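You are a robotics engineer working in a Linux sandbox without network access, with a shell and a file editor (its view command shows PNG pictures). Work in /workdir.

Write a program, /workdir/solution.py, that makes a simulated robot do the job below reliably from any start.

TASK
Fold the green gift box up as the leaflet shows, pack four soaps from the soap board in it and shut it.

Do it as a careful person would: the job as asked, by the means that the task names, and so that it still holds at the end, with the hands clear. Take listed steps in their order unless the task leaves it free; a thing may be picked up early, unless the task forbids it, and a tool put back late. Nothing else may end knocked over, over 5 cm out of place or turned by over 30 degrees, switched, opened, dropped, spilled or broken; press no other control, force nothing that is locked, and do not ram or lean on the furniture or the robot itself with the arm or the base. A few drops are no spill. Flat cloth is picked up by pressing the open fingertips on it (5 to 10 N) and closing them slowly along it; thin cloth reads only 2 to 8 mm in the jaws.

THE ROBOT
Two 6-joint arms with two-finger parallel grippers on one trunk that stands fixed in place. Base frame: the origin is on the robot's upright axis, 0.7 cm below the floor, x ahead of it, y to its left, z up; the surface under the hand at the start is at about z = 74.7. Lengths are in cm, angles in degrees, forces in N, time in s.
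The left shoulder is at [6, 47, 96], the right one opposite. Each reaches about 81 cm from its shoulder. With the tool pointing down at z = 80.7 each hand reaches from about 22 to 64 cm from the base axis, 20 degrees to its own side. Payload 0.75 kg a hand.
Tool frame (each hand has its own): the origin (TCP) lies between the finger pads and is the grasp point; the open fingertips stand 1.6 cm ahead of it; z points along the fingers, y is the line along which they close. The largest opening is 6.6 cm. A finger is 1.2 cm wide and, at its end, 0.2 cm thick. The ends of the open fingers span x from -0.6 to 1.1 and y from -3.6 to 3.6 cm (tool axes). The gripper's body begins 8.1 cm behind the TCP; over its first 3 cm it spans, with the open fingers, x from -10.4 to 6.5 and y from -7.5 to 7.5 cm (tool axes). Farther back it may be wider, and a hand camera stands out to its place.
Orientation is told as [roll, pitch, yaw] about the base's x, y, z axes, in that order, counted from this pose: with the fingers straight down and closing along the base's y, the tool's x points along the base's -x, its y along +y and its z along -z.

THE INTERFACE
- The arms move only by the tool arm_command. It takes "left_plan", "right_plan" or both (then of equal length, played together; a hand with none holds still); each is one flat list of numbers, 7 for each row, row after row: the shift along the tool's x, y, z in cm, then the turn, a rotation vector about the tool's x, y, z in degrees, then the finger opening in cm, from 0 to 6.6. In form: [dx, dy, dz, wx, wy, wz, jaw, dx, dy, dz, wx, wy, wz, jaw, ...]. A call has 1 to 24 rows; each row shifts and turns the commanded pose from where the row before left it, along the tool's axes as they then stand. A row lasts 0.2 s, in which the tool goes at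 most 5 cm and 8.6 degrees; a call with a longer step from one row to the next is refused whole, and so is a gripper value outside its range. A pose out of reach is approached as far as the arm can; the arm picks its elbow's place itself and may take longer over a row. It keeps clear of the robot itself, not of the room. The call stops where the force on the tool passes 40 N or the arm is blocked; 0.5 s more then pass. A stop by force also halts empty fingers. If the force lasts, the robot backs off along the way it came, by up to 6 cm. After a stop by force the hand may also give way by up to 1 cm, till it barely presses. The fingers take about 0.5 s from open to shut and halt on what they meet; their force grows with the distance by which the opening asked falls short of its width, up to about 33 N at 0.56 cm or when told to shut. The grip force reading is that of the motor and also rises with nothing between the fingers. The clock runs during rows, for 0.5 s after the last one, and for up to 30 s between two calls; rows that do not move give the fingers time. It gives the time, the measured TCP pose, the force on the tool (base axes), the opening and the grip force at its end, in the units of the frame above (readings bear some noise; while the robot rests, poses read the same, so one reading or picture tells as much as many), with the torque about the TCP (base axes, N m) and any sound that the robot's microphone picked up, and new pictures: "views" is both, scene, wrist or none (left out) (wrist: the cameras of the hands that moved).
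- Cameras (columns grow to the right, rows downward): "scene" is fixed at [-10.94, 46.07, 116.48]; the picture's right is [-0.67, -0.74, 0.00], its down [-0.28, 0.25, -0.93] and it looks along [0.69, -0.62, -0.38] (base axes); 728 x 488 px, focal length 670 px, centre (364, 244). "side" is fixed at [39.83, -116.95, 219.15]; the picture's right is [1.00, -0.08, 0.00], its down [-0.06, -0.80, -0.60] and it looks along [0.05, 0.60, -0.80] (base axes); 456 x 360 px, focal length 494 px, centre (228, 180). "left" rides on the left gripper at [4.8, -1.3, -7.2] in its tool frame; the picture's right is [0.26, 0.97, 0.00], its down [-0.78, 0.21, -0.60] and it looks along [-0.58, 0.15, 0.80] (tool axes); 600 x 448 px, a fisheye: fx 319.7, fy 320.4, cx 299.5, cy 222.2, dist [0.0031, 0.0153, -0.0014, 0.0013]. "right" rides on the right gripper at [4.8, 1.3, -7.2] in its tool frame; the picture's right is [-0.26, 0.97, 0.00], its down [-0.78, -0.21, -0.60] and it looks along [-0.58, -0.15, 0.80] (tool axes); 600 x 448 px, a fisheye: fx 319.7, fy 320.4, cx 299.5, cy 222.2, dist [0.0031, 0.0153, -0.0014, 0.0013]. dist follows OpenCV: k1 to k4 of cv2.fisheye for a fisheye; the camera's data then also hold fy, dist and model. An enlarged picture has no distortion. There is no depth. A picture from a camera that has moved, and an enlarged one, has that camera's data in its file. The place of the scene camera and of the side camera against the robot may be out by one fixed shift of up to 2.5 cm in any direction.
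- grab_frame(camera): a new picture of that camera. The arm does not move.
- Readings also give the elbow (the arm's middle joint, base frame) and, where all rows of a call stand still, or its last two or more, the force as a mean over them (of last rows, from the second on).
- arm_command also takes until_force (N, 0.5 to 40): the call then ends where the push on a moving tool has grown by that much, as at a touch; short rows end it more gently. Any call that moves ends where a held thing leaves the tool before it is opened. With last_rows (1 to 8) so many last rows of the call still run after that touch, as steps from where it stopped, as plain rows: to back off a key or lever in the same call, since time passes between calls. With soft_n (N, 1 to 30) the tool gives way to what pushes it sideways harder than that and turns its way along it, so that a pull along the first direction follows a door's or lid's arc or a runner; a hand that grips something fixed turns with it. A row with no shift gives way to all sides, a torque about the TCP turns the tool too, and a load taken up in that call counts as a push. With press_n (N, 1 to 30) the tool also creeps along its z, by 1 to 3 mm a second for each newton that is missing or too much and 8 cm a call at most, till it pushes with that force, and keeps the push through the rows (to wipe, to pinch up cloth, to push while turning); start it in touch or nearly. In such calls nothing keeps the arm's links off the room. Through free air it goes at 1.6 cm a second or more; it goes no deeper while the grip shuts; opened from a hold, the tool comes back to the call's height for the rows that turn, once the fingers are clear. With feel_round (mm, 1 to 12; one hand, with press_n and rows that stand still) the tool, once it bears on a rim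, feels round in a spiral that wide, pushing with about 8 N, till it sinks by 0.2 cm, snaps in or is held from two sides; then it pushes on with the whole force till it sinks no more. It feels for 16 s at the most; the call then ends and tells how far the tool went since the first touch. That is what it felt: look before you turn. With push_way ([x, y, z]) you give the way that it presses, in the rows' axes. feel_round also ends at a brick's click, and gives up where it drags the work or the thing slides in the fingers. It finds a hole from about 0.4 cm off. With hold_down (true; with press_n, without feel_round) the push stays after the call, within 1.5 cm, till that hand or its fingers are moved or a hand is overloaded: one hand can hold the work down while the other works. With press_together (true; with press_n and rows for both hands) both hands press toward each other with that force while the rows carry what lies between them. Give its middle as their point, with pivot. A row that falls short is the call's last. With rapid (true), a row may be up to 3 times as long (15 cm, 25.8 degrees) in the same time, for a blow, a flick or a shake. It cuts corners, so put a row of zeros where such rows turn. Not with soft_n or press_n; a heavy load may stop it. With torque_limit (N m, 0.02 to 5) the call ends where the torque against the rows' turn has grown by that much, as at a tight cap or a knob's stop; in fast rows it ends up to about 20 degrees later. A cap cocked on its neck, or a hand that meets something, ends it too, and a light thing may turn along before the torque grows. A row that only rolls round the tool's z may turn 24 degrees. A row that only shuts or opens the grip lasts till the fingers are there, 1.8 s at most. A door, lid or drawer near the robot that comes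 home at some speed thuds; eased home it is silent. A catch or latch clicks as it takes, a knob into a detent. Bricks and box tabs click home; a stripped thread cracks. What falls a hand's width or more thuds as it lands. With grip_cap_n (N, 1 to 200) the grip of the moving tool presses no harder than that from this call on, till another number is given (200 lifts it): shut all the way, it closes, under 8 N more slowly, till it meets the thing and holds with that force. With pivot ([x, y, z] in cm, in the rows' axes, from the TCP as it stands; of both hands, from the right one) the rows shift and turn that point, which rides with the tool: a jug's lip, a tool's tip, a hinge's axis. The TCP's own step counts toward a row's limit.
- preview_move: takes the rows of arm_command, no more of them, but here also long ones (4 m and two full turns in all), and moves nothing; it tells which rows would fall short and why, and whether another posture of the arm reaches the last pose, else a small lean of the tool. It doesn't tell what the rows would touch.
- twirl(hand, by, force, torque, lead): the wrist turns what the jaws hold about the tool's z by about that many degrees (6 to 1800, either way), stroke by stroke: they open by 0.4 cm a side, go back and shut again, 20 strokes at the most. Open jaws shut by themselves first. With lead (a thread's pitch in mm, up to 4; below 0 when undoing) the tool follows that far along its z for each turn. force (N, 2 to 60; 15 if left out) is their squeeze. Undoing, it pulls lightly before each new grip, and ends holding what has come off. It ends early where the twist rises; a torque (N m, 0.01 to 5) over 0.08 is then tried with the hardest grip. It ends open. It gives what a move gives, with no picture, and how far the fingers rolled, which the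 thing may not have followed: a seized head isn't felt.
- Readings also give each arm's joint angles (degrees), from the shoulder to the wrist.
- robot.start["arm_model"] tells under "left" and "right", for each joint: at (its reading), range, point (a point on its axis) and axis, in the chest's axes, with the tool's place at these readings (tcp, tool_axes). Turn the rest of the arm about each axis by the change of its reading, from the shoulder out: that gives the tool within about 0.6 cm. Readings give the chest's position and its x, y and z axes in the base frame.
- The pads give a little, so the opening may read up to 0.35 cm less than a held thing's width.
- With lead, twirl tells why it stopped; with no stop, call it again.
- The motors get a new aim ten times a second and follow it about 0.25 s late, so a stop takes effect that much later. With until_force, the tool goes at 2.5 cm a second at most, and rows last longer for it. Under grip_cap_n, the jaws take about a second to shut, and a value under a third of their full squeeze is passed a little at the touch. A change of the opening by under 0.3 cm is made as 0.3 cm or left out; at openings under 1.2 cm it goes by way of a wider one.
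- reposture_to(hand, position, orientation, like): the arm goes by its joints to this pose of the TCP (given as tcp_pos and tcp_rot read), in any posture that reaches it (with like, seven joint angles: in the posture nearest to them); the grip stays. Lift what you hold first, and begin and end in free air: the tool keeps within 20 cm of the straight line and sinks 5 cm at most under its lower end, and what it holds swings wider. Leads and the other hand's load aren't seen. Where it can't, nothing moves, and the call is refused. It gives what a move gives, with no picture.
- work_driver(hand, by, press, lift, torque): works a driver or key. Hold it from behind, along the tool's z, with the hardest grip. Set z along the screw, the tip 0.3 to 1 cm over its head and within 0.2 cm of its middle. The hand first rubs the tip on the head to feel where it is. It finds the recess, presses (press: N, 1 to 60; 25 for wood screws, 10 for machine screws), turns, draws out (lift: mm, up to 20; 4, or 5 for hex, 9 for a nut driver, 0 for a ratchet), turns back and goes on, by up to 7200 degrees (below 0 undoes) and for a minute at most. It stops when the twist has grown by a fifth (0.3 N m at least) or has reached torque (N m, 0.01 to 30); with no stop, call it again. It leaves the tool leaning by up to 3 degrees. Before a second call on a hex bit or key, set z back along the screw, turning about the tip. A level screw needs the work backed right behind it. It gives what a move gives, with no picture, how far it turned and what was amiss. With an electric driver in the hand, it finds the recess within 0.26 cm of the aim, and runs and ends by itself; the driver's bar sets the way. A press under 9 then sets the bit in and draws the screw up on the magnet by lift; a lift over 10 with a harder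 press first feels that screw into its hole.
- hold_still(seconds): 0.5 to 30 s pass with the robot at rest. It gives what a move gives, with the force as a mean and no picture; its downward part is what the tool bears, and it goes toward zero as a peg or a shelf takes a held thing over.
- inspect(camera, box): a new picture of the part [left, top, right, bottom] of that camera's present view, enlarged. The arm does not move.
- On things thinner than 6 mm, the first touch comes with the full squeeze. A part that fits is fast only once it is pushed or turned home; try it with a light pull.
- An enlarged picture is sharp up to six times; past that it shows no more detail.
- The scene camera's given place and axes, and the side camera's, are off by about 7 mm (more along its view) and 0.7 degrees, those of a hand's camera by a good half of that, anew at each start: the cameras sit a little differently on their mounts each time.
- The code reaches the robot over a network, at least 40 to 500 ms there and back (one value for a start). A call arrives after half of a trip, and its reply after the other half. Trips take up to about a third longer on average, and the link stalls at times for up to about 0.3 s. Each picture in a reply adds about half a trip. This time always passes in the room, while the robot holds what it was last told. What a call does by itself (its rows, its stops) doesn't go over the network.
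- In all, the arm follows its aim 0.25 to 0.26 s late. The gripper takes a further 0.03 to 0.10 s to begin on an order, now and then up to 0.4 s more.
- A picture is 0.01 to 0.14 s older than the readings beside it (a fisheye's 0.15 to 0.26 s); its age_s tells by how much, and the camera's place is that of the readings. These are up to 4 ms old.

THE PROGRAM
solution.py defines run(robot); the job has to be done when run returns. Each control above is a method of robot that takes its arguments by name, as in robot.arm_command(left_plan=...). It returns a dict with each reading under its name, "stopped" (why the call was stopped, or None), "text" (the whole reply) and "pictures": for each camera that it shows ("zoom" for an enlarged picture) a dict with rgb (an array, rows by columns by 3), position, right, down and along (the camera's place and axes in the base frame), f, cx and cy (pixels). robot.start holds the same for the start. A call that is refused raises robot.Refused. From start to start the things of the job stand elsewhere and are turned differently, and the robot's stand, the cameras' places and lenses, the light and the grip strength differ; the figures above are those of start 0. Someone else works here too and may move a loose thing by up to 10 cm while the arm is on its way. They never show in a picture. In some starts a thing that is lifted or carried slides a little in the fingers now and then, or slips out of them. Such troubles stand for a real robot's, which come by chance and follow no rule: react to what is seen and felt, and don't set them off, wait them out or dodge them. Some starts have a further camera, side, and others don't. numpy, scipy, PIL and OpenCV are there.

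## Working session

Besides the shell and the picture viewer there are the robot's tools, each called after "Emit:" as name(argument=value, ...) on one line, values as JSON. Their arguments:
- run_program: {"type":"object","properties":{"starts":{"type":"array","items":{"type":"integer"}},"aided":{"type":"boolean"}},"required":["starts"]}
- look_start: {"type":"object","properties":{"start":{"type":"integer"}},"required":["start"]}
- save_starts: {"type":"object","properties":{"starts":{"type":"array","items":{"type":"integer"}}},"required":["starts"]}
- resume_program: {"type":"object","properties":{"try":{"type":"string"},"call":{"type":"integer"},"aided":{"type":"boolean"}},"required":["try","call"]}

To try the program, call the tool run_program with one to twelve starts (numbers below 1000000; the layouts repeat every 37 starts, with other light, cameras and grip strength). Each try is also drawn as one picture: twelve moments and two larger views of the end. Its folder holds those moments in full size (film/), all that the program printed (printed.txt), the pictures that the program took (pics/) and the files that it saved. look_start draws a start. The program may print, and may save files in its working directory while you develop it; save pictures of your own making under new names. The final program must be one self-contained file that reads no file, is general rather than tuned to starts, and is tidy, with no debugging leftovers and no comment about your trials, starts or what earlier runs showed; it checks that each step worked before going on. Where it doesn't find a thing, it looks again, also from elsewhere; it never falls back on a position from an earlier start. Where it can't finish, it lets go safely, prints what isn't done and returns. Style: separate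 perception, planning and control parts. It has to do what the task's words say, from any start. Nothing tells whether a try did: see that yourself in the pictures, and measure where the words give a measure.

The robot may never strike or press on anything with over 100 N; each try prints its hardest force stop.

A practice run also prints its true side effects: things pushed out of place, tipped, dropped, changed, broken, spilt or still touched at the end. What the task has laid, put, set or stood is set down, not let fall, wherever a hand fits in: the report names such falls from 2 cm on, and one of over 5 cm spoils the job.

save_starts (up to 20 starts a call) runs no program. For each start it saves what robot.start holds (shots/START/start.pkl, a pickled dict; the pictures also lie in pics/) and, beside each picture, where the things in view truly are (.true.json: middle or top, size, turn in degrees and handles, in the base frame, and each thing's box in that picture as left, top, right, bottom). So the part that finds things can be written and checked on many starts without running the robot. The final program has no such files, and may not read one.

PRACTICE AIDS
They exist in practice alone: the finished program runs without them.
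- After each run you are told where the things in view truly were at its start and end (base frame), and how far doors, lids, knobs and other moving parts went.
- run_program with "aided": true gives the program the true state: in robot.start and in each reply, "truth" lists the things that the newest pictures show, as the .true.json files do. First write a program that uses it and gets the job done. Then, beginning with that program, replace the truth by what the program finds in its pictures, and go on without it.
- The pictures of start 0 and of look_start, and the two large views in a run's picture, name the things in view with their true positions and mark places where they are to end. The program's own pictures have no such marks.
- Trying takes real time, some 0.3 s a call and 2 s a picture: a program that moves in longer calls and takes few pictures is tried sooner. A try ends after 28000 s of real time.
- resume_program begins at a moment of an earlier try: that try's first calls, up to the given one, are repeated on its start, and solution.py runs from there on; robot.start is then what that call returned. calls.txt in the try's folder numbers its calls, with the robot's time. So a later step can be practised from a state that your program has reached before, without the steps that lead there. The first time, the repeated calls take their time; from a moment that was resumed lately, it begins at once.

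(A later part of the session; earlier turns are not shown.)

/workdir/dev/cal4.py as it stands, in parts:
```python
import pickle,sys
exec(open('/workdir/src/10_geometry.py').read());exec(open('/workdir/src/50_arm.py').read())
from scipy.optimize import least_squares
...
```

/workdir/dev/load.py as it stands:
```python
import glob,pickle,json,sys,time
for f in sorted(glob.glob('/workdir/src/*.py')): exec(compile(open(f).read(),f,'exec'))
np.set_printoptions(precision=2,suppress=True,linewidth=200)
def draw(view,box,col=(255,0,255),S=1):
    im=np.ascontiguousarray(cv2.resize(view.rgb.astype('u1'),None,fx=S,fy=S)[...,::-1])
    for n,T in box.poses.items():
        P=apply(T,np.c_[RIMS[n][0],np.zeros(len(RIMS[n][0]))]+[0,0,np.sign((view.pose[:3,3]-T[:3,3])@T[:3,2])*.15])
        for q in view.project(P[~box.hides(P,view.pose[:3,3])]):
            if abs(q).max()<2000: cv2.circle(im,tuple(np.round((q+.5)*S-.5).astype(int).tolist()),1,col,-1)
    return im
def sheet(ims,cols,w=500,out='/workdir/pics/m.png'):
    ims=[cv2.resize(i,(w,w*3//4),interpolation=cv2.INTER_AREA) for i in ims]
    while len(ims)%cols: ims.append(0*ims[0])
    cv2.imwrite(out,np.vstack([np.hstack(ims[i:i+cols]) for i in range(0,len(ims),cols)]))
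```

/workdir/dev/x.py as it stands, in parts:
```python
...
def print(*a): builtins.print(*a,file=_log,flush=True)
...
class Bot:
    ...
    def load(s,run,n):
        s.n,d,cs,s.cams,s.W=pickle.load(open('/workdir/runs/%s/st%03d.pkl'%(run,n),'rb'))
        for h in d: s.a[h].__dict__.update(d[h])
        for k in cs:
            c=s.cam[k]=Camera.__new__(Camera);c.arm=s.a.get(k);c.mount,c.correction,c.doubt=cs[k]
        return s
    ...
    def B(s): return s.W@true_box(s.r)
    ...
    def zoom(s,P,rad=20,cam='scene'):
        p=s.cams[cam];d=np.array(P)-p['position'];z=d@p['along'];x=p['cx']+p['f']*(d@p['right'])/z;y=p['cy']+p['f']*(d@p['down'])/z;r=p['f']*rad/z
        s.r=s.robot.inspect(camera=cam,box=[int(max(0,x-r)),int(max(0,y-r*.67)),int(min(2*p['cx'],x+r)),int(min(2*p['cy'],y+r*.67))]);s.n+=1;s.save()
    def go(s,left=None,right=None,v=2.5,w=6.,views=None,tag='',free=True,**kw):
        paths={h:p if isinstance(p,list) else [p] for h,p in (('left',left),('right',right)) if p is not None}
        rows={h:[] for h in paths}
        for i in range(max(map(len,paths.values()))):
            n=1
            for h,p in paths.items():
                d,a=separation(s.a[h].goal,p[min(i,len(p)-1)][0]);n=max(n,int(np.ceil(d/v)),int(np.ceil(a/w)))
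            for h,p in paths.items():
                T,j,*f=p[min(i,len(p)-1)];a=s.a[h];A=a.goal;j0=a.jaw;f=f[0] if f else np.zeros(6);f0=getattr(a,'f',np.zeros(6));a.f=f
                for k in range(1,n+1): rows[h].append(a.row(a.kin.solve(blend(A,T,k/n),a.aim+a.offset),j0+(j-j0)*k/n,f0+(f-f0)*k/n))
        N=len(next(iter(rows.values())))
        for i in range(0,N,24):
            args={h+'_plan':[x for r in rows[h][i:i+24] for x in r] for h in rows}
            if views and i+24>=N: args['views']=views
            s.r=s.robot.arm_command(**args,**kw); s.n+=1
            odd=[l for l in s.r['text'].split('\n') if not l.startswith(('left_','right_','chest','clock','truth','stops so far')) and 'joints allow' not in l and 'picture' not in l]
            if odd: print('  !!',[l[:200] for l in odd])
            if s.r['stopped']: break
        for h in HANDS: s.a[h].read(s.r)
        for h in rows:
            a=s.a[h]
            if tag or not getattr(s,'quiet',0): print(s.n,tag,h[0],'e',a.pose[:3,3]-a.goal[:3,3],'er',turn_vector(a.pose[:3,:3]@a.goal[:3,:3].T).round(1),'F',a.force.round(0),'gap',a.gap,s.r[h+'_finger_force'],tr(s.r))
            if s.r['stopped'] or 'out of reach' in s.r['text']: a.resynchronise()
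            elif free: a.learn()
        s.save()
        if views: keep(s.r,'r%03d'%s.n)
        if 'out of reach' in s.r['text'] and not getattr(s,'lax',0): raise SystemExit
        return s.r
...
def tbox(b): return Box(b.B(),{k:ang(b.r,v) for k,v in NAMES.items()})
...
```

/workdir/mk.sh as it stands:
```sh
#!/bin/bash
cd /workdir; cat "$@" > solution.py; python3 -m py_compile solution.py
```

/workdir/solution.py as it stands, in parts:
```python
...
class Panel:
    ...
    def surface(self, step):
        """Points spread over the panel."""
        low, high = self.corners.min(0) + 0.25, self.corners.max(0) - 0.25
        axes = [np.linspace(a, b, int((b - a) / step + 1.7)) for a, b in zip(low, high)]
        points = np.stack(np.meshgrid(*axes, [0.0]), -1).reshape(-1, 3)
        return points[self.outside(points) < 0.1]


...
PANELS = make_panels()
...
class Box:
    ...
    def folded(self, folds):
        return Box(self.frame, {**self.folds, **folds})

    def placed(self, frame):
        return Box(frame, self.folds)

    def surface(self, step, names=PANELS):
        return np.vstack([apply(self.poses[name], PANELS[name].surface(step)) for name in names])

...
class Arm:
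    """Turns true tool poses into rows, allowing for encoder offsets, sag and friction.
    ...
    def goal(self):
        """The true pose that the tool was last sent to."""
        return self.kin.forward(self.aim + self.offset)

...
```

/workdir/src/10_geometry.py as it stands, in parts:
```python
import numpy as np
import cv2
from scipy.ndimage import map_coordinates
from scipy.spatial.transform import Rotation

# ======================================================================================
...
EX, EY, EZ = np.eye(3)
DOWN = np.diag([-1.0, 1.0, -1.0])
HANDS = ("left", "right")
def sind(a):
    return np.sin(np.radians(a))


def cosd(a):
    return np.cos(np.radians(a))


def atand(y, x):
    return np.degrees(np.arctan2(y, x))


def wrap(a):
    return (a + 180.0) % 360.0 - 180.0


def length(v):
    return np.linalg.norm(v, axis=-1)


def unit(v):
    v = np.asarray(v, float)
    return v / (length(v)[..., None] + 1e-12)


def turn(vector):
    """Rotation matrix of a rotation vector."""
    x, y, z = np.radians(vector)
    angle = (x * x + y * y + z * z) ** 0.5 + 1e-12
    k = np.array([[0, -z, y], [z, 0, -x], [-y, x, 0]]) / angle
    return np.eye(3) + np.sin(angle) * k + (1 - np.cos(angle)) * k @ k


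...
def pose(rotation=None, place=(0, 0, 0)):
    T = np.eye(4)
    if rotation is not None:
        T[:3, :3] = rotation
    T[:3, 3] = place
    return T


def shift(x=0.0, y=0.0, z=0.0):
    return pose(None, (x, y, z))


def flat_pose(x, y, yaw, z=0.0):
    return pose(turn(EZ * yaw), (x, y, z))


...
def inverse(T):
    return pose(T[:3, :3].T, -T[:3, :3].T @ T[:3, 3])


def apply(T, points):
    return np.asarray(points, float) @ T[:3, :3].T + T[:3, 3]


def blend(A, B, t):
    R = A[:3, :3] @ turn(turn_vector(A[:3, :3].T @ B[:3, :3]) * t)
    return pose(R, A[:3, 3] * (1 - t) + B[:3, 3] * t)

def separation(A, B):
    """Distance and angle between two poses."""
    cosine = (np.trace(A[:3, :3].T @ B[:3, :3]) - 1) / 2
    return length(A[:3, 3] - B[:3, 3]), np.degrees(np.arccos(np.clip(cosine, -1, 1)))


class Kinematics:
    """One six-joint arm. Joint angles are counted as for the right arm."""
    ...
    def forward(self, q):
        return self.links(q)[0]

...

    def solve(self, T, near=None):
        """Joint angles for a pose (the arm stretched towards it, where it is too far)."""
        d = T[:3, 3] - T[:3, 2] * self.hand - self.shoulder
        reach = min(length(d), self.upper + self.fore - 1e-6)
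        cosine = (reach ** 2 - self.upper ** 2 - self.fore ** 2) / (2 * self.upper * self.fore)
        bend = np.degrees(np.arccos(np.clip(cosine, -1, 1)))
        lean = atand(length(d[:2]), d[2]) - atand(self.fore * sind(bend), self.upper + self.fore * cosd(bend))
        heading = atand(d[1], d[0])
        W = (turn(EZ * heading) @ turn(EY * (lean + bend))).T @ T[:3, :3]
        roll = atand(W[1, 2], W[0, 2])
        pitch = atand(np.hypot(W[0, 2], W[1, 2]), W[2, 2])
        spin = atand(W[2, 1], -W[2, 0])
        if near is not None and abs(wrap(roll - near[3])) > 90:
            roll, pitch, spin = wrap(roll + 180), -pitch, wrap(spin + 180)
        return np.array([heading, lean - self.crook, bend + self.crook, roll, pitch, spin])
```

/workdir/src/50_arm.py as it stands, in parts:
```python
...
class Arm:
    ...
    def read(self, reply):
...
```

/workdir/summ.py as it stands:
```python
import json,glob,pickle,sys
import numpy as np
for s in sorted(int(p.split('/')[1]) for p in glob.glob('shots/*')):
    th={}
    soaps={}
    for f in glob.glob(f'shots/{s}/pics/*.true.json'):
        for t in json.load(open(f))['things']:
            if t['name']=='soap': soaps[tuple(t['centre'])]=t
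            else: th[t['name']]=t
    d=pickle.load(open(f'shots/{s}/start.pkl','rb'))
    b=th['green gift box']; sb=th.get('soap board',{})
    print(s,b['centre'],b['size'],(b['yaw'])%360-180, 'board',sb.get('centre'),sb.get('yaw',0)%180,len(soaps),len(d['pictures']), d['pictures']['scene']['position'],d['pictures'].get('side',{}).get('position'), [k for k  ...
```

View /workdir/start0/pics/000_scene.png

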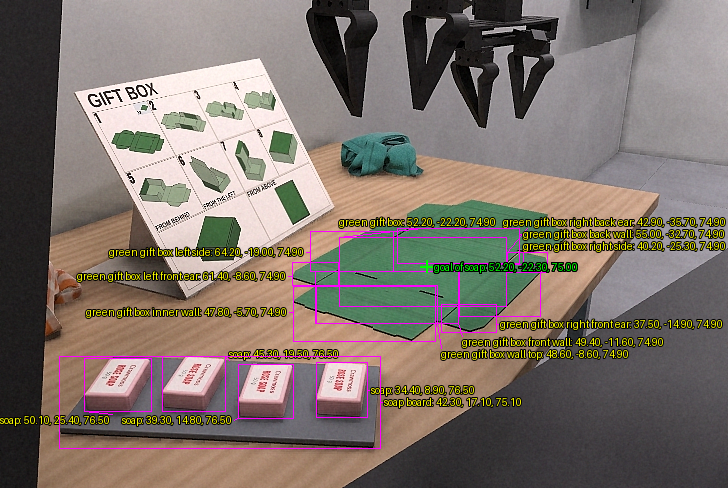

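View /workdir/pics/layouts.png

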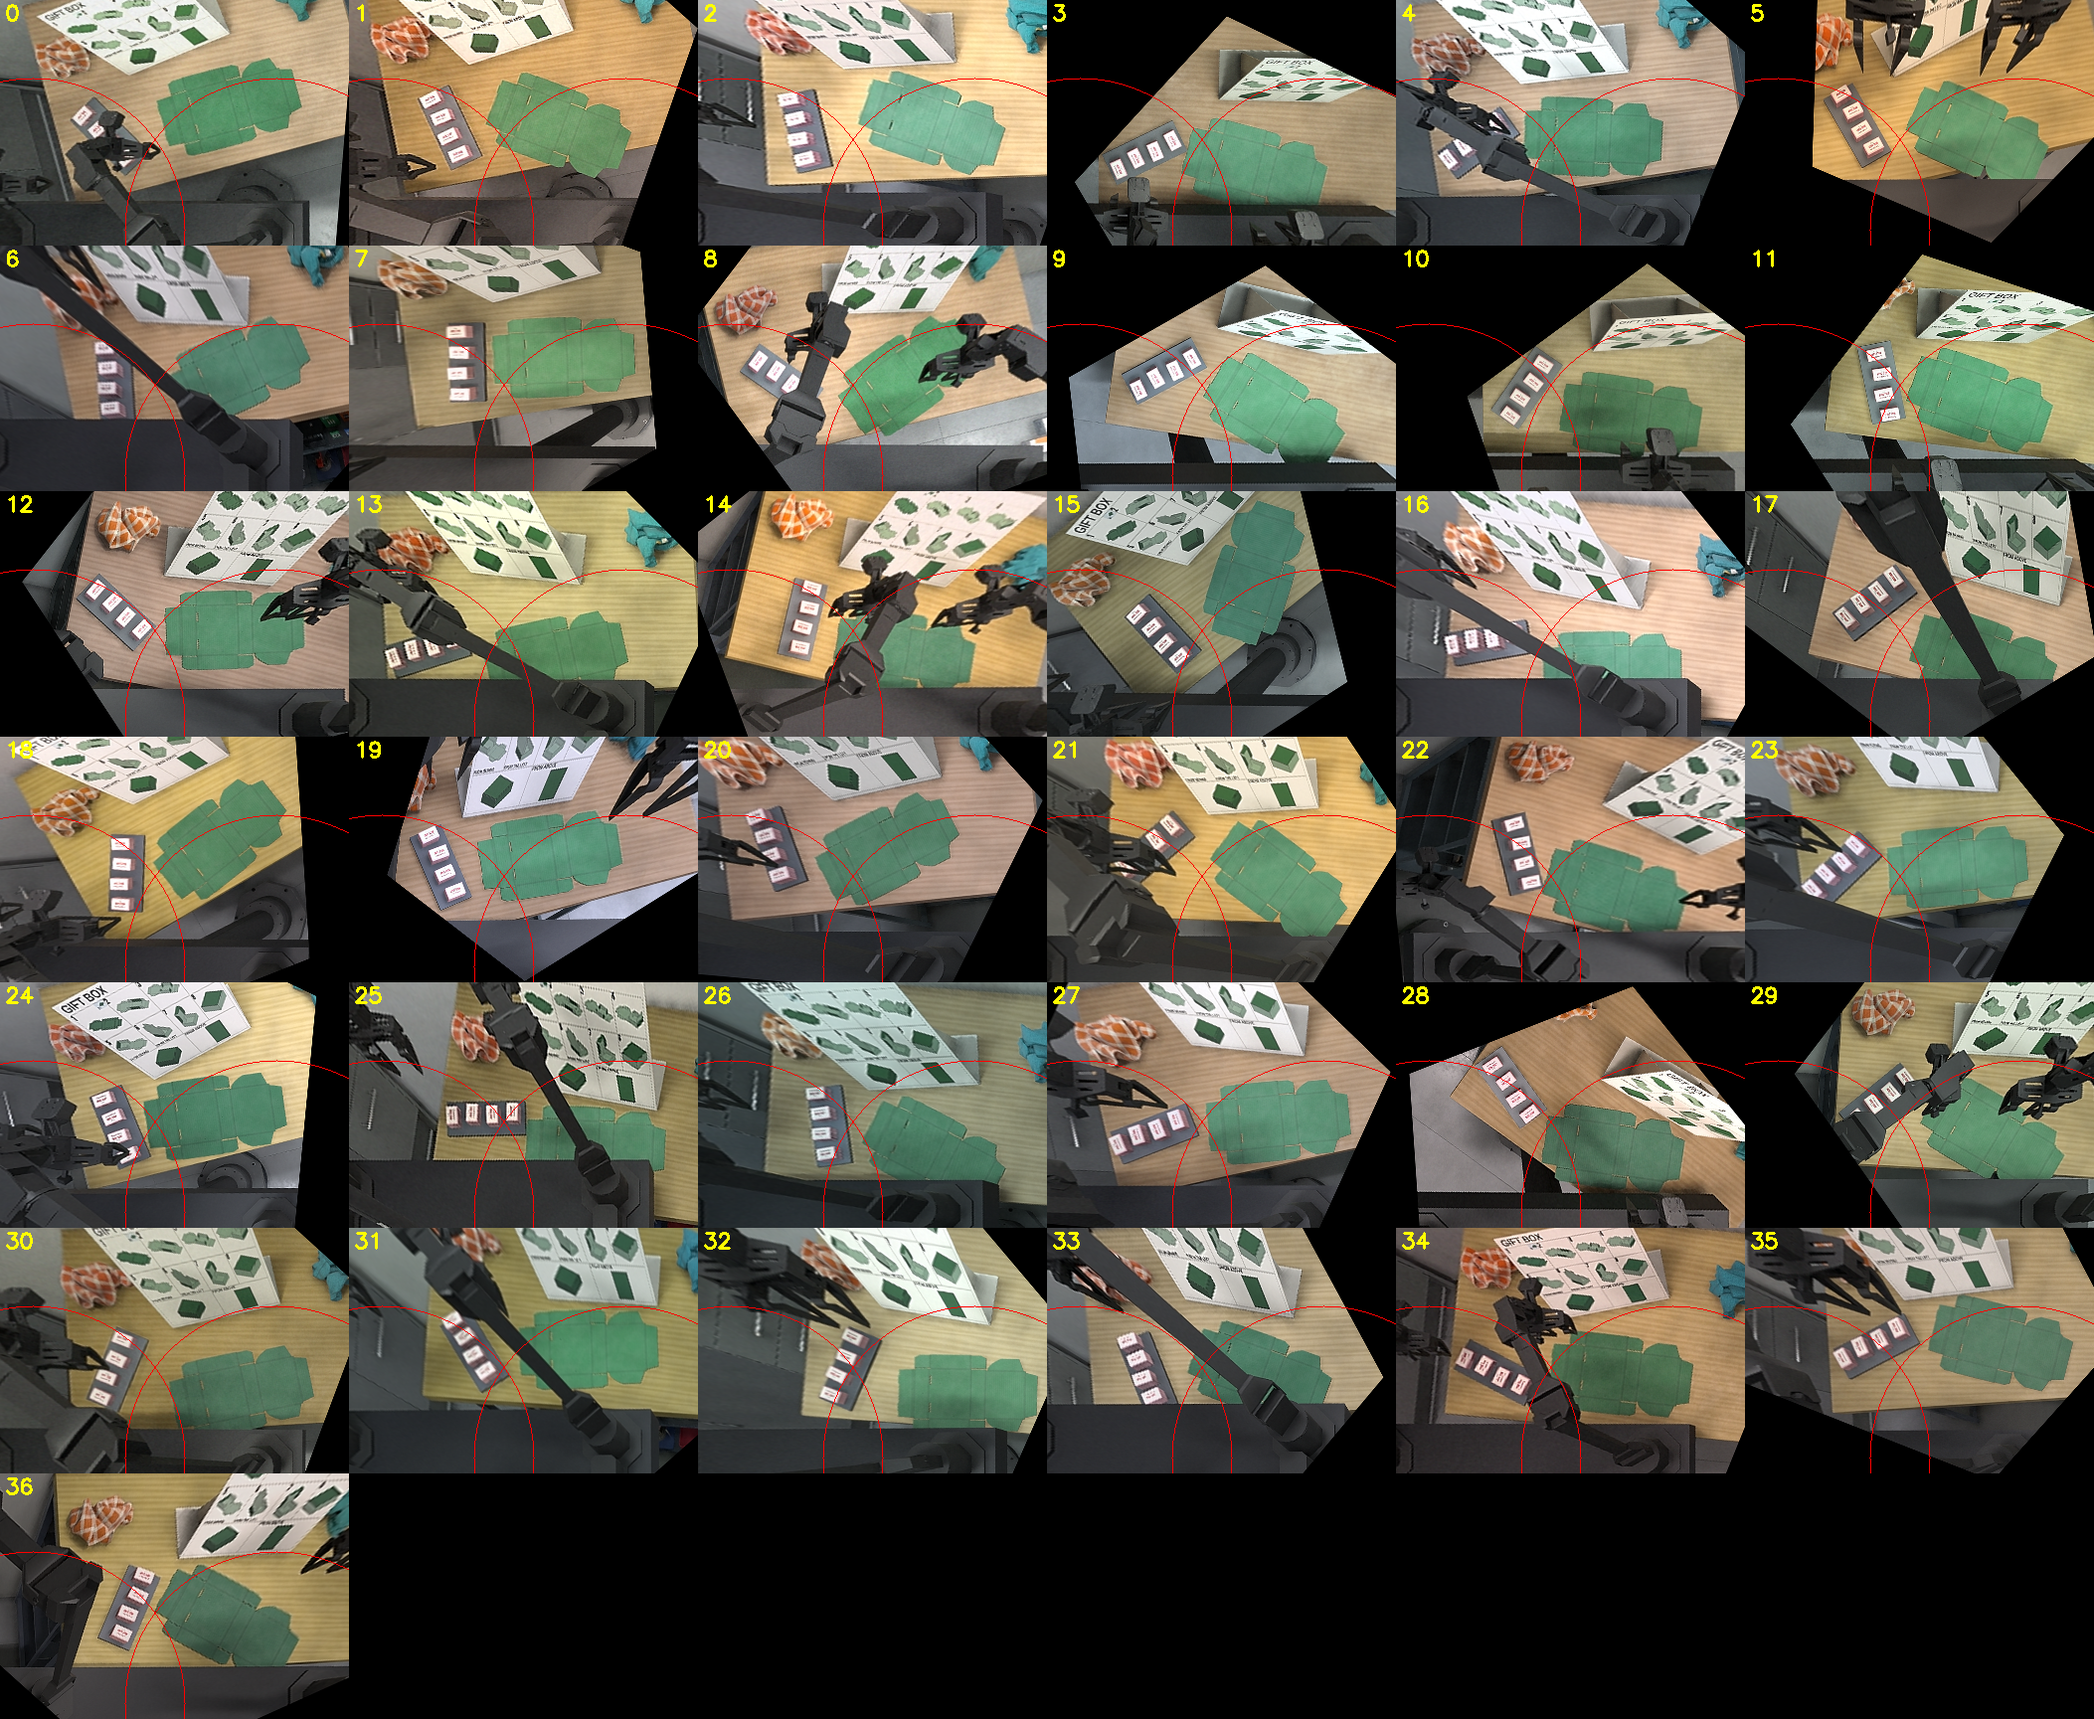

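```bash
cd /workdir && ls pics runs runs/025_start4 | head -120; python3 summ.py | head -40; python3 -c "
import pickle
r=pickle.load(open('runs/025_start4/r092.pkl','rb'))
for t in r['truth']: print(t)
"
```

```text
pics:
layouts.png
m.png
m_scene.png
m_side.png

runs:
003_start8
004_start4
005_start27
005_start4
006_start4
007_start4
008_start4
009_start4
010_start4
011_start4
012_start4
013_start4
014_start4
015_start4
016_start4
017_start4
018_start4
019_start4
020_start4
021_start4
022_start4
023_start4
024_start4
025_start4

runs/025_start4:
calls.txt
film
film.png
log.txt
pics
printed.txt
r065.pkl
r071.pkl
r077.pkl
r085.pkl
r092.pkl
solution.py
st058.pkl
st059.pkl
st060.pkl
st061.pkl
st062.pkl
st063.pkl
st064.pkl
st065.pkl
st066.pkl
st067.pkl
st068.pkl
st069.pkl
st070.pkl
st071.pkl
st072.pkl
st073.pkl
st074.pkl
st075.pkl
st076.pkl
st077.pkl
st078.pkl
st079.pkl
st080.pkl
st081.pkl
st082.pkl
st083.pkl
st084.pkl
st085.pkl
st086.pkl
st087.pkl
st088.pkl
st089.pkl
st090.pkl
st091.pkl
st092.pkl
st093.pkl
0 [52.2, -22.2, 74.9] [19.3, 16.3, 0.3] 15.0 board [42.3, 17.1, 75.1] 134.0 4 4 [-10.94  46.07 116.48] [  39.83 -116.95  219.15] []
1 [46.8, -15.2, 73.3] [19.3, 16.3, 0.3] -20.0 board [43.7, 19.8, 73.6] 115.0 4 4 [  59.11 -127.53  127.  ] [ 31.04 -64.11 158.56] []
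2 [47.7, -25.2, 74.8] [19.3, 16.3, 0.3] -19.0 board [42.7, 15.5, 75.1] 102.0 4 4 [ 14.43 -95.54 123.06] [   1.35 -152.12  175.  ] []
3 [31.9, -10.5, 74.7] [19.3, 16.3, 0.3] -14.0 board [35.9, 24.9, 75.0] 26.0 4 4 [  4.61 -81.53 126.23] [ 70.34  34.91 162.13] []
4 [42.7, -7.5, 74.9] [19.3, 16.3, 0.3] -3.0 board [40.4, 29.7, 75.2] 35.0 4 4 [ 17.03 -81.78 114.24] [  -8.16 -119.78  191.48] []
5 [44.1, -23.9, 73.4] [19.3, 16.3, 0.3] -24.0 board [45.2, 16.4, 73.7] 119.0 4 4 [  70.08 -102.67  110.09] [-22.99  16.03 143.84] []
6 [43.0, -26.5, 73.2] [19.3, 16.3, 0.3] 24.0 board [40.0, 14.6, 73.4] 94.0 4 4 [ 13.4  -99.73 120.39] [ -56.63 -126.34  168.76] []
7 [49.2, -16.9, 73.7] [19.3, 16.3, 0.3] 3.0 board [47.2, 12.1, 74.0] 92.0 4 4 [-13.44  35.91 115.78] [ 57.33 -87.05 137.01] []
8 [42.2, -14.3, 74.4] [19.3, 16.3, 0.3] 35.0 board [43.9, 28.7, 74.7] 145.0 4 4 [  3.34 -80.54 125.  ] [ -4.85  67.81 185.86] []
9 [36.2, -20.9, 73.3] [19.3, 16.3, 0.3] -32.0 board [48.9, 15.5, 73.5] 28.0 4 4 [  0.35 -89.91 121.1 ] [ 92.88  29.23 148.91] []
10 [31.0, -22.9, 73.2] [19.3, 16.3, 0.3] -8.0 board [41.4, 10.4, 73.4] 55.0 4 4 [ 11.19 -93.85 124.74] [ 76.39   8.18 158.22] []
11 [39.4, -22.2, 73.6] [19.3, 16.3, 0.3] -19.0 board [44.4, 9.0, 73.9] 101.0 4 4 [   4.93 -124.64  134.96] [ 68.86  30.11 149.95] []
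12 [42.4, -22.9, 74.9] [19.3, 16.3, 0.3] 2.0 board None 0 4 4 [  5.93 -92.45 127.84] [ -5.27  65.68 171.83] []
13 [28.4, -14.2, 74.3] [19.3, 16.3, 0.3] 13.0 board [32.1, 27.1, 74.5] 17.0 4 4 [  5.4   81.69 106.14] [ -25.93 -121.45  192.81] []
14 [34.1, -13.3, 73.8] [19.3, 16.3, 0.3] -10.0 board [45.6, 19.6, 74.0] 76.0 4 4 [ 25.69 101.63 124.49] [ -1.59  98.97 198.37] []
15 [56.1, -18.6, 74.1] [19.3, 16.3, 0.3] 72.0 board [38.9, 14.5, 74.3] 133.0 4 4 [  58.68 -102.97  105.1 ] [ 71.59 -67.38 161.79] ['orange towel']
16 [26.4, -16.8, 74.3] [19.3, 16.3, 0.3] 1.0 board [37.0, 22.9, 74.5] 10.0 4 4 [ 62.15  70.11 125.38] [ -40.9  -132.87  173.12] []
17 [32.0, -27.3, 74.1] [19.3, 16.3, 0.3] -19.0 board None 0 4 4 [ 19.45  97.57 116.66] [-18.88 -60.89 147.09] []
18 [51.3, -16.6, 74.4] [19.3, 16.3, 0.3] 39.0 board [42.1, 14.4, 74.6] 88.0 4 4 [ 22.89 -94.56 111.31] [  60.68 -102.46  175.88] []
19 [46.5, -9.1, 73.2] [19.3, 16.3, 0.3] 8.0 board [42.9, 25.9, 73.4] 113.0 4 4 [ 17.1  -85.46 109.24] [ -8.35  41.53 137.96] ['orange towel']
20 [48.1, -9.4, 73.9] [19.3, 16.3, 0.3] 27.0 board [50.5, 25.9, 74.1] 110.0 4 4 [ 54.97 -91.95 113.25] [   6.63 -107.29  151.71] []
21 [43.7, -24.4, 74.9] [19.3, 16.3, 0.3] -37.0 board [51.9, 17.7, 75.1] 40.0 4 4 [  -9.87 -124.44  118.84] [  8.98 -74.25 150.53] []
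22 [35.2, -16.0, 74.2] [19.3, 16.3, 0.3] -17.0 board None 0 4 4 [ 45.86 113.78 114.71] [ 22.23 140.14 216.98] []
23 [43.4, -15.8, 74.5] [19.3, 16.3, 0.3] 5.0 board [42.2, 21.4, 74.8] 44.0 4 4 [ 16.31  79.86 115.93] [  5.92 -77.93 141.6 ] []
24 [43.8, -15.6, 73.5] [19.3, 16.3, 0.3] 8.0 board [40.3, 13.8, 73.7] 112.0 4 4 [  38.22 -127.79  126.37] [ 38.85 -64.22 157.7 ] []
25 [31.2, -29.9, 73.2] [19.3, 16.3, 0.3] -3.0 board None 0 4 4 [ 16.37  63.38 115.66] [-72.39 -92.16 199.51] []
26 [33.5, -27.0, 74.3] [19.3, 16.3, 0.3] -27.0 board [40.8, 6.3, 74.6] 98.0 4 4 [   1.57 -100.35  111.54] [ -11.77 -150.92  178.16] []
27 [41.7, -25.2, 74.1] [19.3, 16.3, 0.3] 5.0 board [37.2, 14.0, 74.4] 21.0 4 4 [ 25.14  65.41 124.44] [ 16.2  -80.56 145.6 ] []
28 [33.6, -17.0, 74.9] [19.3, 16.3, 0.3] -8.0 board None 0 4 4 [ 13.3   78.68 119.88] [ 93.9   18.66 164.76] []
29 [39.2, -27.7, 75.0] [19.3, 16.3, 0.3] -30.0 board [49.5, 9.2, 75.3] 39.0 4 4 [ 10.52 -97.86 122.  ] [ -7.91  48.98 182.75] []
30 [31.1, -28.3, 73.6] [19.3, 16.3, 0.3] 12.0 board [40.4, 12.2, 73.8] 68.0 4 4 [  27.96 -106.47  110.61] [ 16.37 -74.21 158.69] []
31 [48.5, -24.6, 73.2] [19.3, 16.3, 0.3] 2.0 board None 0 4 4 [  3.6  -90.86 125.91] [ -57.93 -109.56  184.1 ] []
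32 [32.8, -36.0, 73.5] [19.3, 16.3, 0.3] -1.0 board [42.6, 1.9, 73.8] 67.0 4 4 [ 38.63  53.19 114.33] [  5.53 -97.9  136.63] []
33 [40.0, -16.3, 73.4] [19.3, 16.3, 0.3] -20.0 board [37.5, 20.3, 73.6] 112.0 4 4 [ 25.39  75.17 106.37] [-34.09 -89.84 148.64] []
34 [38.1, -23.9, 73.7] [19.3, 16.3, 0.3] -7.0 board [38.2, 15.7, 74.0] 152.0 4 4 [ 24.65 -99.63 115.26] [   2.91 -107.99  221.94] []
35 [54.0, -32.4, 74.6] [19.3, 16.3, 0.3] -14.0 board [51.3, 8.1, 74.8] 28.0 4 4 [-15.83  36.02 109.74] [  6.43 -81.22 144.84] []
36 [40.9, -20.7, 74.2] [19.3, 16.3, 0.3] -29.0 board None 0 4 4 [  11.64 -127.54  125.15] [-14.11  75.54 165.29] []
37 [52.2, -22.2, 75.1] [19.3, 16.3, 0.3] 15.0 board [42.3, 17.1, 75.3] 134.0 4 4 [  48.41 -136.19  111.46] [ 35.   -86.36 141.83] []
38 [46.8, -15.2, 74.2] [19.3, 16.3, 0.3] -20.0 board [43.7, 19.8, 74.4] 115.0 4 4 [ 16.2  -91.69 104.24] [ -2.38  27.89 152.75] []
39 [47.7, -25.2, 74.0] [19.3, 16.3, 0.3] -19.0 board [42.7, 15.5, 74.3] 102.0 4 4 [  9.97 -92.94 124.3 ] [ -29.88 -140.93  170.35] []
{'name': 'green gift box', 'centre': [43.0, -16.5, 74.9], 'size': [19.3, 16.3, 0.3], 'yaw': 178.0, 'tilt': 0, 'foot_top_z': [74.8, 75.1]}
{'name': 'soap', 'centre': [38.5, 33.1, 76.6], 'size': [6.8, 4.4, 2.0], 'yaw': -148.0, 'tilt': 0, 'foot_top_z': [75.6, 77.6]}
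{'name': 'green gift box inside', 'top': [43.0, -16.7, 75.1], 'size': [16.6, 12.6], 'yaw': 178.0}
{'name': 'soap', 'centre': [47.3, 20.7, 76.6], 'size': [6.8, 4.4, 2.0], 'yaw': -147.0, 'tilt': 0, 'foot_top_z': [75.6, 77.6]}
{'name': 'soap', 'centre': [42.3, 26.4, 76.6], 'size': [6.8, 4.4, 2.0], 'yaw': -144.0, 'tilt': 0, 'foot_top_z': [75.6, 77.6]}
{'name': 'soap', 'centre': [33.5, 38.8, 76.6], 'size': [6.8, 4.4, 2.0], 'yaw': -143.0, 'tilt': 0, 'foot_top_z': [75.6, 77.6]}
{'name': 'green gift box inner wall', 'centre': [43.7, 0.5, 74.9], 'handles': [[43.7, 2.4, 74.9]], 'moves': 'turns', 'axis': [1.0, -0.04, 0.0], 'pivot': [43.6, -2.2, 74.9], 'now': 0.1, 'shut_open': [90.0, 0.0]}
{'name': 'green gift box wall top', 'centre': [43.5, -2.5, 74.9], 'moves': 'turns', 'axis': [1.0, -0.04, 0.0], 'pivot': [43.5, -2.9, 74.9], 'now': 0.0, 'shut_open': [90.0, 0.0]}
{'name': 'green gift box front wall', 'centre': [43.4, -5.6, 74.9], 'moves': 'turns', 'axis': [1.0, -0.04, 0.0], 'pivot': [43.3, -8.4, 74.9], 'now': -0.2, 'shut_open': [90.0, 0.0]}
{'name': 'green gift box left back ear', 'centre': [50.9, -25.7, 78.5], 'handles': [[48.4, -26.3, 78.3]], 'moves': 'turns', 'axis': [-0.38, 0.01, -0.92], 'pivot': [53.5, -24.8, 77.5], 'now': 70.4, 'shut_open': [90.0, 0.0]}
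{'name': 'green gift box right front ear', 'centre': [32.7, -5.4, 77.5], 'handles': [[33.0, -3.1, 77.1]], 'moves': 'turns', 'axis': [0.38, -0.01, -0.92], 'pivot': [32.6, -8.3, 77.5], 'now': 0.0, 'shut_open': [90.0, 0.0]}
{'name': 'green gift box left front ear', 'centre': [54.1, -6.2, 77.5], 'handles': [[53.8, -3.9, 76.5]], 'moves': 'turns', 'axis': [0.38, -0.01, 0.92], 'pivot': [54.0, -9.1, 77.5], 'now': -0.0, 'shut_open': [90.0, 0.0]}
{'name': 'green gift box left side', 'centre': [53.7, -16.9, 77.5], 'moves': 'turns', 'axis': [-0.04, -1.0, 0.0], 'pivot': [52.7, -16.9, 74.9], 'now': 67.4, 'shut_open': [90.0, 0.0]}
{'name': 'green gift box back wall', 'centre': [42.6, -27.5, 74.9], 'moves': 'turns', 'axis': [-1.0, 0.04, 0.0], 'pivot': [42.7, -24.7, 74.9], 'now': -0.0, 'shut_open': [90.0, 0.0]}
{'name': 'green gift box left lid wing', 'centre': [53.5, -38.6, 74.9], 'handles': [[55.3, -40.0, 74.9]], 'moves': 'turns', 'axis': [-0.04, -1.0, 0.0], 'pivot': [51.4, -38.2, 74.9], 'now': 0.4, 'shut_open': [90.0, 0.0]}
{'name': 'green gift box lid', 'centre': [42.2, -37.9, 74.9], 'moves': 'turns', 'axis': [-1.0, 0.04, 0.0], 'pivot': [42.5, -30.2, 74.9], 'now': 0.1, 'shut_open': [90.0, 0.0]}
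```

```bash
cd /workdir && python3 -c "
exec(open('dev/load.py').read())
r=pickle.load(open('shots/4/start.pkl','rb'))
for h in HANDS:
    k=Kinematics(r,h);print(k.limits.tolist(),k.shoulder,k.upper,k.fore,k.hand,k.crook)
import json
for s in range(37):
    T={}
    for f in glob.glob(f'shots/{s}/pics/*.true.json'):
        d=json.load(open(f))
        for t in (d if isinstance(d,list) else d['things']):
            if not t['name'].startswith('green gift box ') and t['name']!='soap': T[t['name']]=t
    b=T['green gift box'];B=flat_pose(*b['centre'][:2],b['yaw']+180)
    print(s,[(n[:4],apply(inverse(B),t.get('centre',t.get('top')))[:2].round().astype(int).tolist(),int(wrap(t['yaw']-b['yaw']))) for n,t in sorted(T.items()) if n!='green gift box'])
print(T)
"; grep -h 'body' runs/*/log.txt | cut -c1-330 | tail -4
```

```text
[[-175.0, 175.0], [-104.0, 70.0], [2.0, 178.0], [-175.0, 175.0], [-105.0, 126.0], [-175.0, 175.0]] [ 6. 47. 96.] 30.582218689951194 30.00095665141363 19.981010985433144 11.224543038438409
[[-175.0, 175.0], [-104.0, 70.0], [2.0, 178.0], [-175.0, 175.0], [-105.0, 126.0], [-175.0, 175.0]] [  6. -47.  96.] 30.585468771951167 29.993474290251868 19.98250234580244 11.23871734013813
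0 [('soap', [1, 41], -61)]
1 [('soap', [-15, 32], -45)]
2 [('soap', [-18, 37], 121)]
3 [('soap', [-5, 35], -140)]
4 [('soap', [-4, 37], 38)]
5 [('soap', [-15, 37], -37)]
6 [('soap', [14, 39], 70)]
7 [('soap', [0, 29], -91)]
8 [('soap', [26, 34], 110)]
9 [('soap', [-9, 38], -120)]
10 [('soap', [6, 34], -117)]
11 [('soap', [-5, 31], -60)]
12 []
13 [('soap', [13, 39], 4)]
14 [('soap', [6, 34], 86)]
  !! ["right hand out of reach, approached as far as the arm can: row 1 (row 1: the arm would meet the robot's body; short by 0.4 cm and 0.0 degrees)"]
  !! ["right hand out of reach, approached as far as the arm can: row 7 (row 7: the arm would meet the robot's body; short by 1.5 cm and 0.0 degrees)"]
  !! ["right hand out of reach, approached as far as the arm can: row 4 (row 4: the arm would meet the robot's body; short by 2.0 cm and 0.0 degrees)"]
  !! ["right hand out of reach, approached as far as the arm can: row 11 (row 11: the arm would meet the robot's body; short by 1.1 cm and 4.0 degrees)"]Traceback (most recent call last):
  File "<string>", line 14, in <module>
    print(s,[(n[:4],apply(inverse(B),t.get('centre',t.get('top')))[:2].round().astype(int).tolist(),int(wrap(t['yaw']-b['yaw']))) for n,t in sorted(T.items()) if n!='green gift box'])
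                                                                                                             ~^^^^^^^
KeyError: 'yaw'
```

```bash
cd /workdir && python3 - <<'EOF'
import re
s=open('src/10_geometry.py').read()
s=s.replace('''import numpy as np
import cv2
from scipy.ndimage import map_coordinates
from scipy.spatial.transform import Rotation
''','''from collections import namedtuple
from itertools import product

import cv2
import numpy as np
from scipy.spatial import ConvexHull
from scipy.spatial.transform import Rotation
''')
s=s.replace('''def apply(T, points):
    return np.asarray(points, float) @ T[:3, :3].T + T[:3, 3]
''','''def apply(T, points):
    return np.asarray(points, float) @ T[:3, :3].T + T[:3, 3]


def apply_each(poses, points):
    return points @ np.swapaxes(poses[..., :3, :3], -1, -2) + poses[..., None, :3, 3]
''')
i=s.index('    def solve(self')
s=s[:i]+'''    def postures(self, poses):
        """Joint angles, with the wrist bent downward, and the reach to spare for any number of poses."""
        d = poses[..., :3, 3] - poses[..., :3, 2] * self.hand - self.shoulder
        cosine = (length(d) ** 2 - self.upper ** 2 - self.fore ** 2) / (2 * self.upper * self.fore)
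        bend = np.degrees(np.arccos(np.clip(cosine, -1, 1)))
        lean = atand(length(d[..., :2]), d[..., 2]) - atand(self.fore * sind(bend), self.upper + self.fore * cosd(bend))
        heading = atand(d[..., 1], d[..., 0])
        x, y, z = np.moveaxis(poses[..., :3, :3], (-2, -1), (0, 1))
        x, y = x * cosd(heading) + y * sind(heading), y * cosd(heading) - x * sind(heading)
        x, z = x * cosd(lean + bend) - z * sind(lean + bend), x * sind(lean + bend) + z * cosd(lean + bend)
        wrist = atand(y[2], x[2]), atand(np.hypot(x[2], y[2]), z[2]), atand(z[1], -z[0])
        q = np.stack([heading, lean - self.crook, bend + self.crook, *wrist], -1)
        return q, self.upper + self.fore - length(d)

    def solve(self, T):
        return self.postures(T)[0]


class Solid:
    """A convex body, given by its corners."""

    def __init__(self, corners):
        self.corners = np.array(list(corners), float)
        self.planes = np.unique(np.round(ConvexHull(self.corners).equations, 3), axis=0)

    def distance(self, points):
        return (np.tensordot(self.planes[:, :3], points, (1, -1)).T + self.planes[:, 3]).T.max(0)


'''
open('src/10_geometry.py','w').write(s)
EOF
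cat > src/40_room.py <<'EOF'
# ======================================================================================
# Planning: room for the hands
# ======================================================================================

WIDE, TIP = 6.6, 1.6
FINGER = Solid([*product((-0.4, 0.85), (0, 0.2), (TIP,)), *product((-1.4, 1.4), (1.8,), (-1.5,)),
                *product((-2.8, 2.8), (0.7, 2.7), (-4.8,)), *product((-2, 2), (0.7, 2.7), (-7.4,))])
HOUSING = [Solid([*product((-1.7, 1.7), (-7.6, 7.6), (-7.3,)), *product((-3, 3), (-7.6, 7.6), (-9.7,))]),
           Solid(product((3.8, 6.5), (-2.6, 2.6), (-6.9, -9.7))),
           Solid(product((-4, 2.5), (-3.8, 3.8), (-9.7, -22))),
           Solid((x, y, z) for y in (-2.1, 2.1) for x, z in ((-10.4, -9.5), (-11.6, -11.8), (-7.3, -13.7), (-4, -11)))]
HOUSING_POINTS = np.vstack([solid.corners for solid in HOUSING])
PLATFORM = Solid(product((-30, 18.3), (-70, 70), (70, 84.3)))


def hand_points(jaws):
    """The corners of the gripper at these openings, in the tool's frame; the fingers come first."""
    one = FINGER.corners + np.asarray(jaws)[..., None, None] * EY / 2
    housing = np.broadcast_to(HOUSING_POINTS, (*np.shape(jaws), *HOUSING_POINTS.shape))
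    return np.concatenate([one, one * [1, -1, 1], housing], -2)


def hand_distance(T, jaw, points, fingers=True):
    """How near the gripper comes to any of the points."""
    local = apply(inverse(T), points)
    local = local[length(local - [0, 0, -9]) < 19]
    near = [solid.distance(local).min(initial=5) for solid in HOUSING]
    if fingers:
        local[:, 1] = np.abs(local[:, 1]) - jaw / 2
        near.append(FINGER.distance(local).min(initial=5))
    return min(near)


Way = namedtuple("Way", "pose jaw wrench", defaults=[np.zeros(6)])
Phase = namedtuple("Phase", "ways step grip touching", defaults=[2.5, None, True])


def touch(R, point, finger=0, jaw=0.0, force=(0, 0, 0), squeeze=0.0):
    """The waypoint that puts a fingertip (0: the middle between the two) on a point."""
    lever = R @ [0.25, finger * jaw / 2, TIP]
    return Way(pose(R, point - lever), max(0.0, jaw - squeeze), np.r_[force, np.cross(lever, force)])


def moved(T, way):
    return Way(T @ way.pose, way.jaw, (way.wrench.reshape(2, 3) @ T[:3, :3].T).ravel())


def raised(way, height):
    return Way(shift(z=height) @ way.pose, way.jaw)


def withdrawn(way, distance):
    return Way(way.pose @ shift(z=-distance), way.jaw)


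def upright(closing):
    """The tool pointing down, with its fingers closing along a level direction."""
    return np.c_[np.cross(closing, -EZ), closing, -EZ]


def leaning(towards, angle):
    """The turn that tips the wrist towards a level direction."""
    return turn(np.cross(EZ, unit(towards)) * angle)


class Room:
    """The table's height and the things that the hands keep clear of."""

    def __init__(self, table, solids):
        self.table, self.solids = table, [PLATFORM, *solids]

    def spare(self, kin, poses, jaws):
        """The room that an arm has at each pose, in cm; below 0 it cannot be there."""
        q, reach = kin.postures(poses)
        joints = np.minimum(q - kin.limits[:, 0], kin.limits[:, 1] - q).min(-1)
        points = apply_each(poses, hand_points(jaws))
        housing = points[..., -len(HOUSING_POINTS):, 2].min(-1) - self.table
        return np.min([reach - 0.8, (joints - 6) / 4, (q[..., 4] - 12) / 4, 4 * (housing - 0.5),
                       *(solid.distance(points).min(-1) - 0.3 for solid in self.solids)], 0)


EOF
cat > m.sh <<'EOF'
#!/bin/bash
cd /workdir; ./mk.sh src/10* src/20* src/30* src/40* src/50* dev/x.py dev/s.py dev/e.py
EOF
sed -i 's/a.kin.solve(blend(A,T,k\/n),a.aim+a.offset)/a.kin.solve(blend(A,T,k\/n))/' dev/x.py
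cat > dev/s.py <<'EOF'
def pick(b,h,f,box,**opts):
    a=b.a[h];room=Room(box.frame[2,3]-.15,[]);best=None;pts=box.placed(np.eye(4)).surface(1.2)
    for vals in product(*opts.values()):
        k=dict(zip(opts,vals));cost,ph=f(box.placed(np.eye(4)),**k);W=[w for p in ph for w in p.ways]
        P=box.frame@np.array([w.pose for w in W]);sp=room.spare(a.kin,P,np.array([w.jaw for w in W])).min()
        if np.abs(np.diff(a.kin.postures(P)[0],axis=0)).max()>150: sp=-9
        if best and min(sp,2)-cost<=best[0]: continue
        sp=min(sp,3*min(hand_distance(w.pose,w.jaw,pts,False) for w in W));sc=min(sp,2)-cost
        if not best or sc>best[0]: best=sc,sp,k,ph
    print('PICK',f.__name__,round(best[1],1),best[2])
    if best[1]<0: raise SystemExit
    return [p._replace(ways=[moved(box.frame,w) for w in p.ways]) for p in best[3]]
def travel(b,h,w,top=13):
    a=b.a[h];z=b.B()[2,3]+top;A=shift(z=max(0,z-a.goal[2,3]))@a.goal;B=shift(z=max(0,z-w.pose[2,3]))@w.pose
    q0,q1=a.kin.solve(A),a.kin.solve(B);n=int(max(abs(q1-q0).max()/7,separation(A,B)[0]/4))+1;ws=[]
    for k in np.linspace(0,1,n+1):
        T=a.kin.forward(q0+(q1-q0)*k);ws.append((shift(z=max(0,z-T[2,3]))@T,a.jaw+(w.jaw-a.jaw)*k))
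    b.go(**{h:ws+[w]},v=4,w=8)
def do(b,h,f,views='wrist',box=None,direct=False,**opts):
    ph=pick(b,h,f,box or tbox(b),**{k:v if isinstance(v,list) else [v] for k,v in opts.items()})
    if not direct: travel(b,h,ph[0].ways[0])
    for i,p in enumerate(ph):
        b.go(**{h:p.ways},v=p.step,w=8,free=not p.touching,tag=f.__name__+str(i) if i>=len(ph)-getattr(b,'verb',2) else '',**({'grip_cap_n':p.grip} if p.grip else {}),views=views if i==len(ph)-1 else None)
        if getattr(b,'snap',0) and i: b.zoom(b.B()[:3,3]+[0,0,4],17,b.snap)
def lift(box,name,flip,along=0,lean=0,width=None,top=999,press=False):
    p=PANELS[name];w=width or ((p.corners-p.pivot[:2])@p.outward[:2]).max();th=box.folds[name]+(box.folds['inner'] if name=='top' else 0)
    n=p.outward;H=p.pivot+p.axis*along+[0,0,.1];first=th<5;R0=turn(n*lean)@upright(flip*n)
    d=min(6.3-w*cosd(th),1.8);t0,t1,P,cap=(-2.4,32,22,9) if first else (-1,45,12,5)
    h=w*sind(th-t0)-d*sind(t0);rel=lambda t:np.degrees(np.arcsin(min(1,(h+d*sind(t))/w)));gap=lambda t:w*cosd(rel(t))+d*cosd(t)
    while t1+rel(t1)>top: t1-=1
    Q=lambda t,j,dz=0,f=0,sq=0,d=d:touch(turn(p.axis*t)@R0,H-n*d+EZ*(dz+.6*abs(sind(lean))),-flip,j,-EZ*f,sq)
    j0=min(6.6,gap(t0)+.8)
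    ph=[Phase([Q(t0,j0,9),Q(t0,j0,1.2)],touching=False),Phase([Q(t0,j0),Q(t0,j0,0,P)]),Phase([Q(t0,gap(t0),0,P),Q(t0,gap(t0),0,P,.8)],grip=cap),Phase([Q(t,gap(t),0,P,1) for t in np.linspace(t0,t1,8)[1:]])]
    if rel(t1)>48 and top>135:
        ph+=[Phase([Q(t1,gap(t1),.3),Q(t1,2,.5,d=1.2),Q(t1,.3,.8,0,1,1.1),Q(t1,.3,.8,0,1,1.1)],.4,20)]
        back=[Q(t,.3,1.3*cosd(t)-.1,0,1,1.3*sind(t)+.15) for t in np.linspace(t1,-5,8)];o=back[-1]._replace(jaw=3)
        ph+=[Phase(back+[o,o,raised(o,7)])]
    else: ph+=[Phase([Q(t1,gap(t1)+.2,0,5),Q(t1,gap(t1)+.3,0,3),Q(t1-20,j0,.1),Q(t1-25,j0,1),Q(10,j0,7)])]
    return abs(lean)/20+abs(along)/10,ph
def pin(box,p,lean,head,spin=0,P=12,jaw=0):
    R=leaning([cosd(head),sind(head),0],lean)@turn(EZ*(head+spin))@DOWN;Q=lambda dz,f=0:touch(R,np.add(p,[0,0,.25+dz]),0,jaw,-EZ*f)
    return lean/100,[Phase([Q(9),Q(1.5)],touching=False),Phase([Q(0),Q(0,P)])]
def up(b,h,dz=8,j=None,**k):
    a=b.a[h];j=a.jaw if j is None else j;b.go(**{h:[(a.goal,j),(shift(0,0,dz)@a.goal,j)]},**k)
def ear(box,s,t,flip,lean=0,top=134,up=88):
    name=('ear',s,t);t0=box.folds[name];s0=box.folds['side',s]
    def Q(th,j):
        z=-s*EX;y=flip*EZ;T=box.folded({name:th,('side',s):max(s0,min(up,s0+(th-t0)/3))}).poses[name];R=box.folded({name:th,('side',s):max(s0,min(up,s0+14+(th-t0)/3))}).poses[name][:3,:3]
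        return touch(R@turn(EZ*lean*s*t)@np.c_[np.cross(y,z),y,z],apply(T,[s*12.6,t*11.3,0]),0,j)
    o=Q(85,2.5)
    return abs(lean)/20,[Phase([withdrawn(Q(t0,3),7),Q(t0,3)],touching=False),Phase([Q(t0,0)],grip=15),Phase([Q(th,0) for th in np.linspace(t0,top,int((top-t0)/7))]),Phase([Q(th,0) for th in np.linspace(top,85,7)]+[o,o,withdrawn(o,7)])]
def unfold(box,name,flip,to,along=0,lean=0):
    p=PANELS[name];t0=box.folds[name]
    def Q(th,j): 
        return touch(turn(p.axis*(max(th,t0+18)-90))@turn(p.outward*lean)@upright(flip*p.outward),apply(box.folded({name:th}).poses[name],p.pivot+p.axis*along+p.outward*3.3),0,j)
    o=Q(85,2.5)
    return abs(lean)/20,[Phase([withdrawn(Q(t0,3),7),Q(t0,3)],touching=False),Phase([Q(t0,0)],grip=15),Phase([Q(th,0) for th in np.linspace(t0,to,int((to-t0)/7))]),Phase([Q(th,0) for th in np.linspace(to,85,7)]+[o,o,withdrawn(o,7)])]
FL=[1,-1];LE=[0,-15,15,-30,30]
EOF
cat > dev/e.py <<'EOF'
def run(robot):
    b=Bot(robot).load('025_start4',92);b.quiet=1
    do(b,'right',ear,s=1,t=-1,flip=FL,lean=LE)
    do(b,'right',ear,s=1,t=-1,flip=FL,lean=LE,top=150)
    for s,t in ((-1,-1),(-1,1),(1,1)): do(b,'right',ear,s=s,t=t,flip=FL,lean=LE,top=145)
    up(b,'left',15);b.zoom(b.B()[:3,3],20)
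EOF
cat > dev/dry.py <<'EOF'
# dry run of solution.py against a fake robot: dry.py run call
import sys,pickle,os,glob
os.makedirs('/tmp/dry',exist_ok=True);os.chdir('/tmp/dry')
r=pickle.load(open('/workdir/runs/%s/r%03d.pkl'%(sys.argv[1],int(sys.argv[2])),'rb'));r['arm_model']=pickle.load(open('/workdir/shots/4/start.pkl','rb'))['arm_model']
exec(open('/workdir/solution.py').read())
class R:
    start=r
    def __getattr__(s,k): return lambda **kw:r
Arm.learn=lambda s:0
try: run(R())
except SystemExit: builtins.print('EXIT')
builtins.print(''.join(l for l in open('log.txt') if l.startswith('PICK')))
EOF
./m.sh; time python3 dev/dry.py 025_start4 92
```

```text
EXIT
PICK ear 5.1 {'s': 1, 't': -1, 'flip': 1, 'lean': 0}
PICK ear 5.1 {'s': 1, 't': -1, 'flip': 1, 'lean': 0, 'top': 150}
PICK ear -9 {'s': -1, 't': -1, 'flip': 1, 'lean': 0, 'top': 145}

real	0m0.932s
user	0m0.974s
sys	0m0.046s
```

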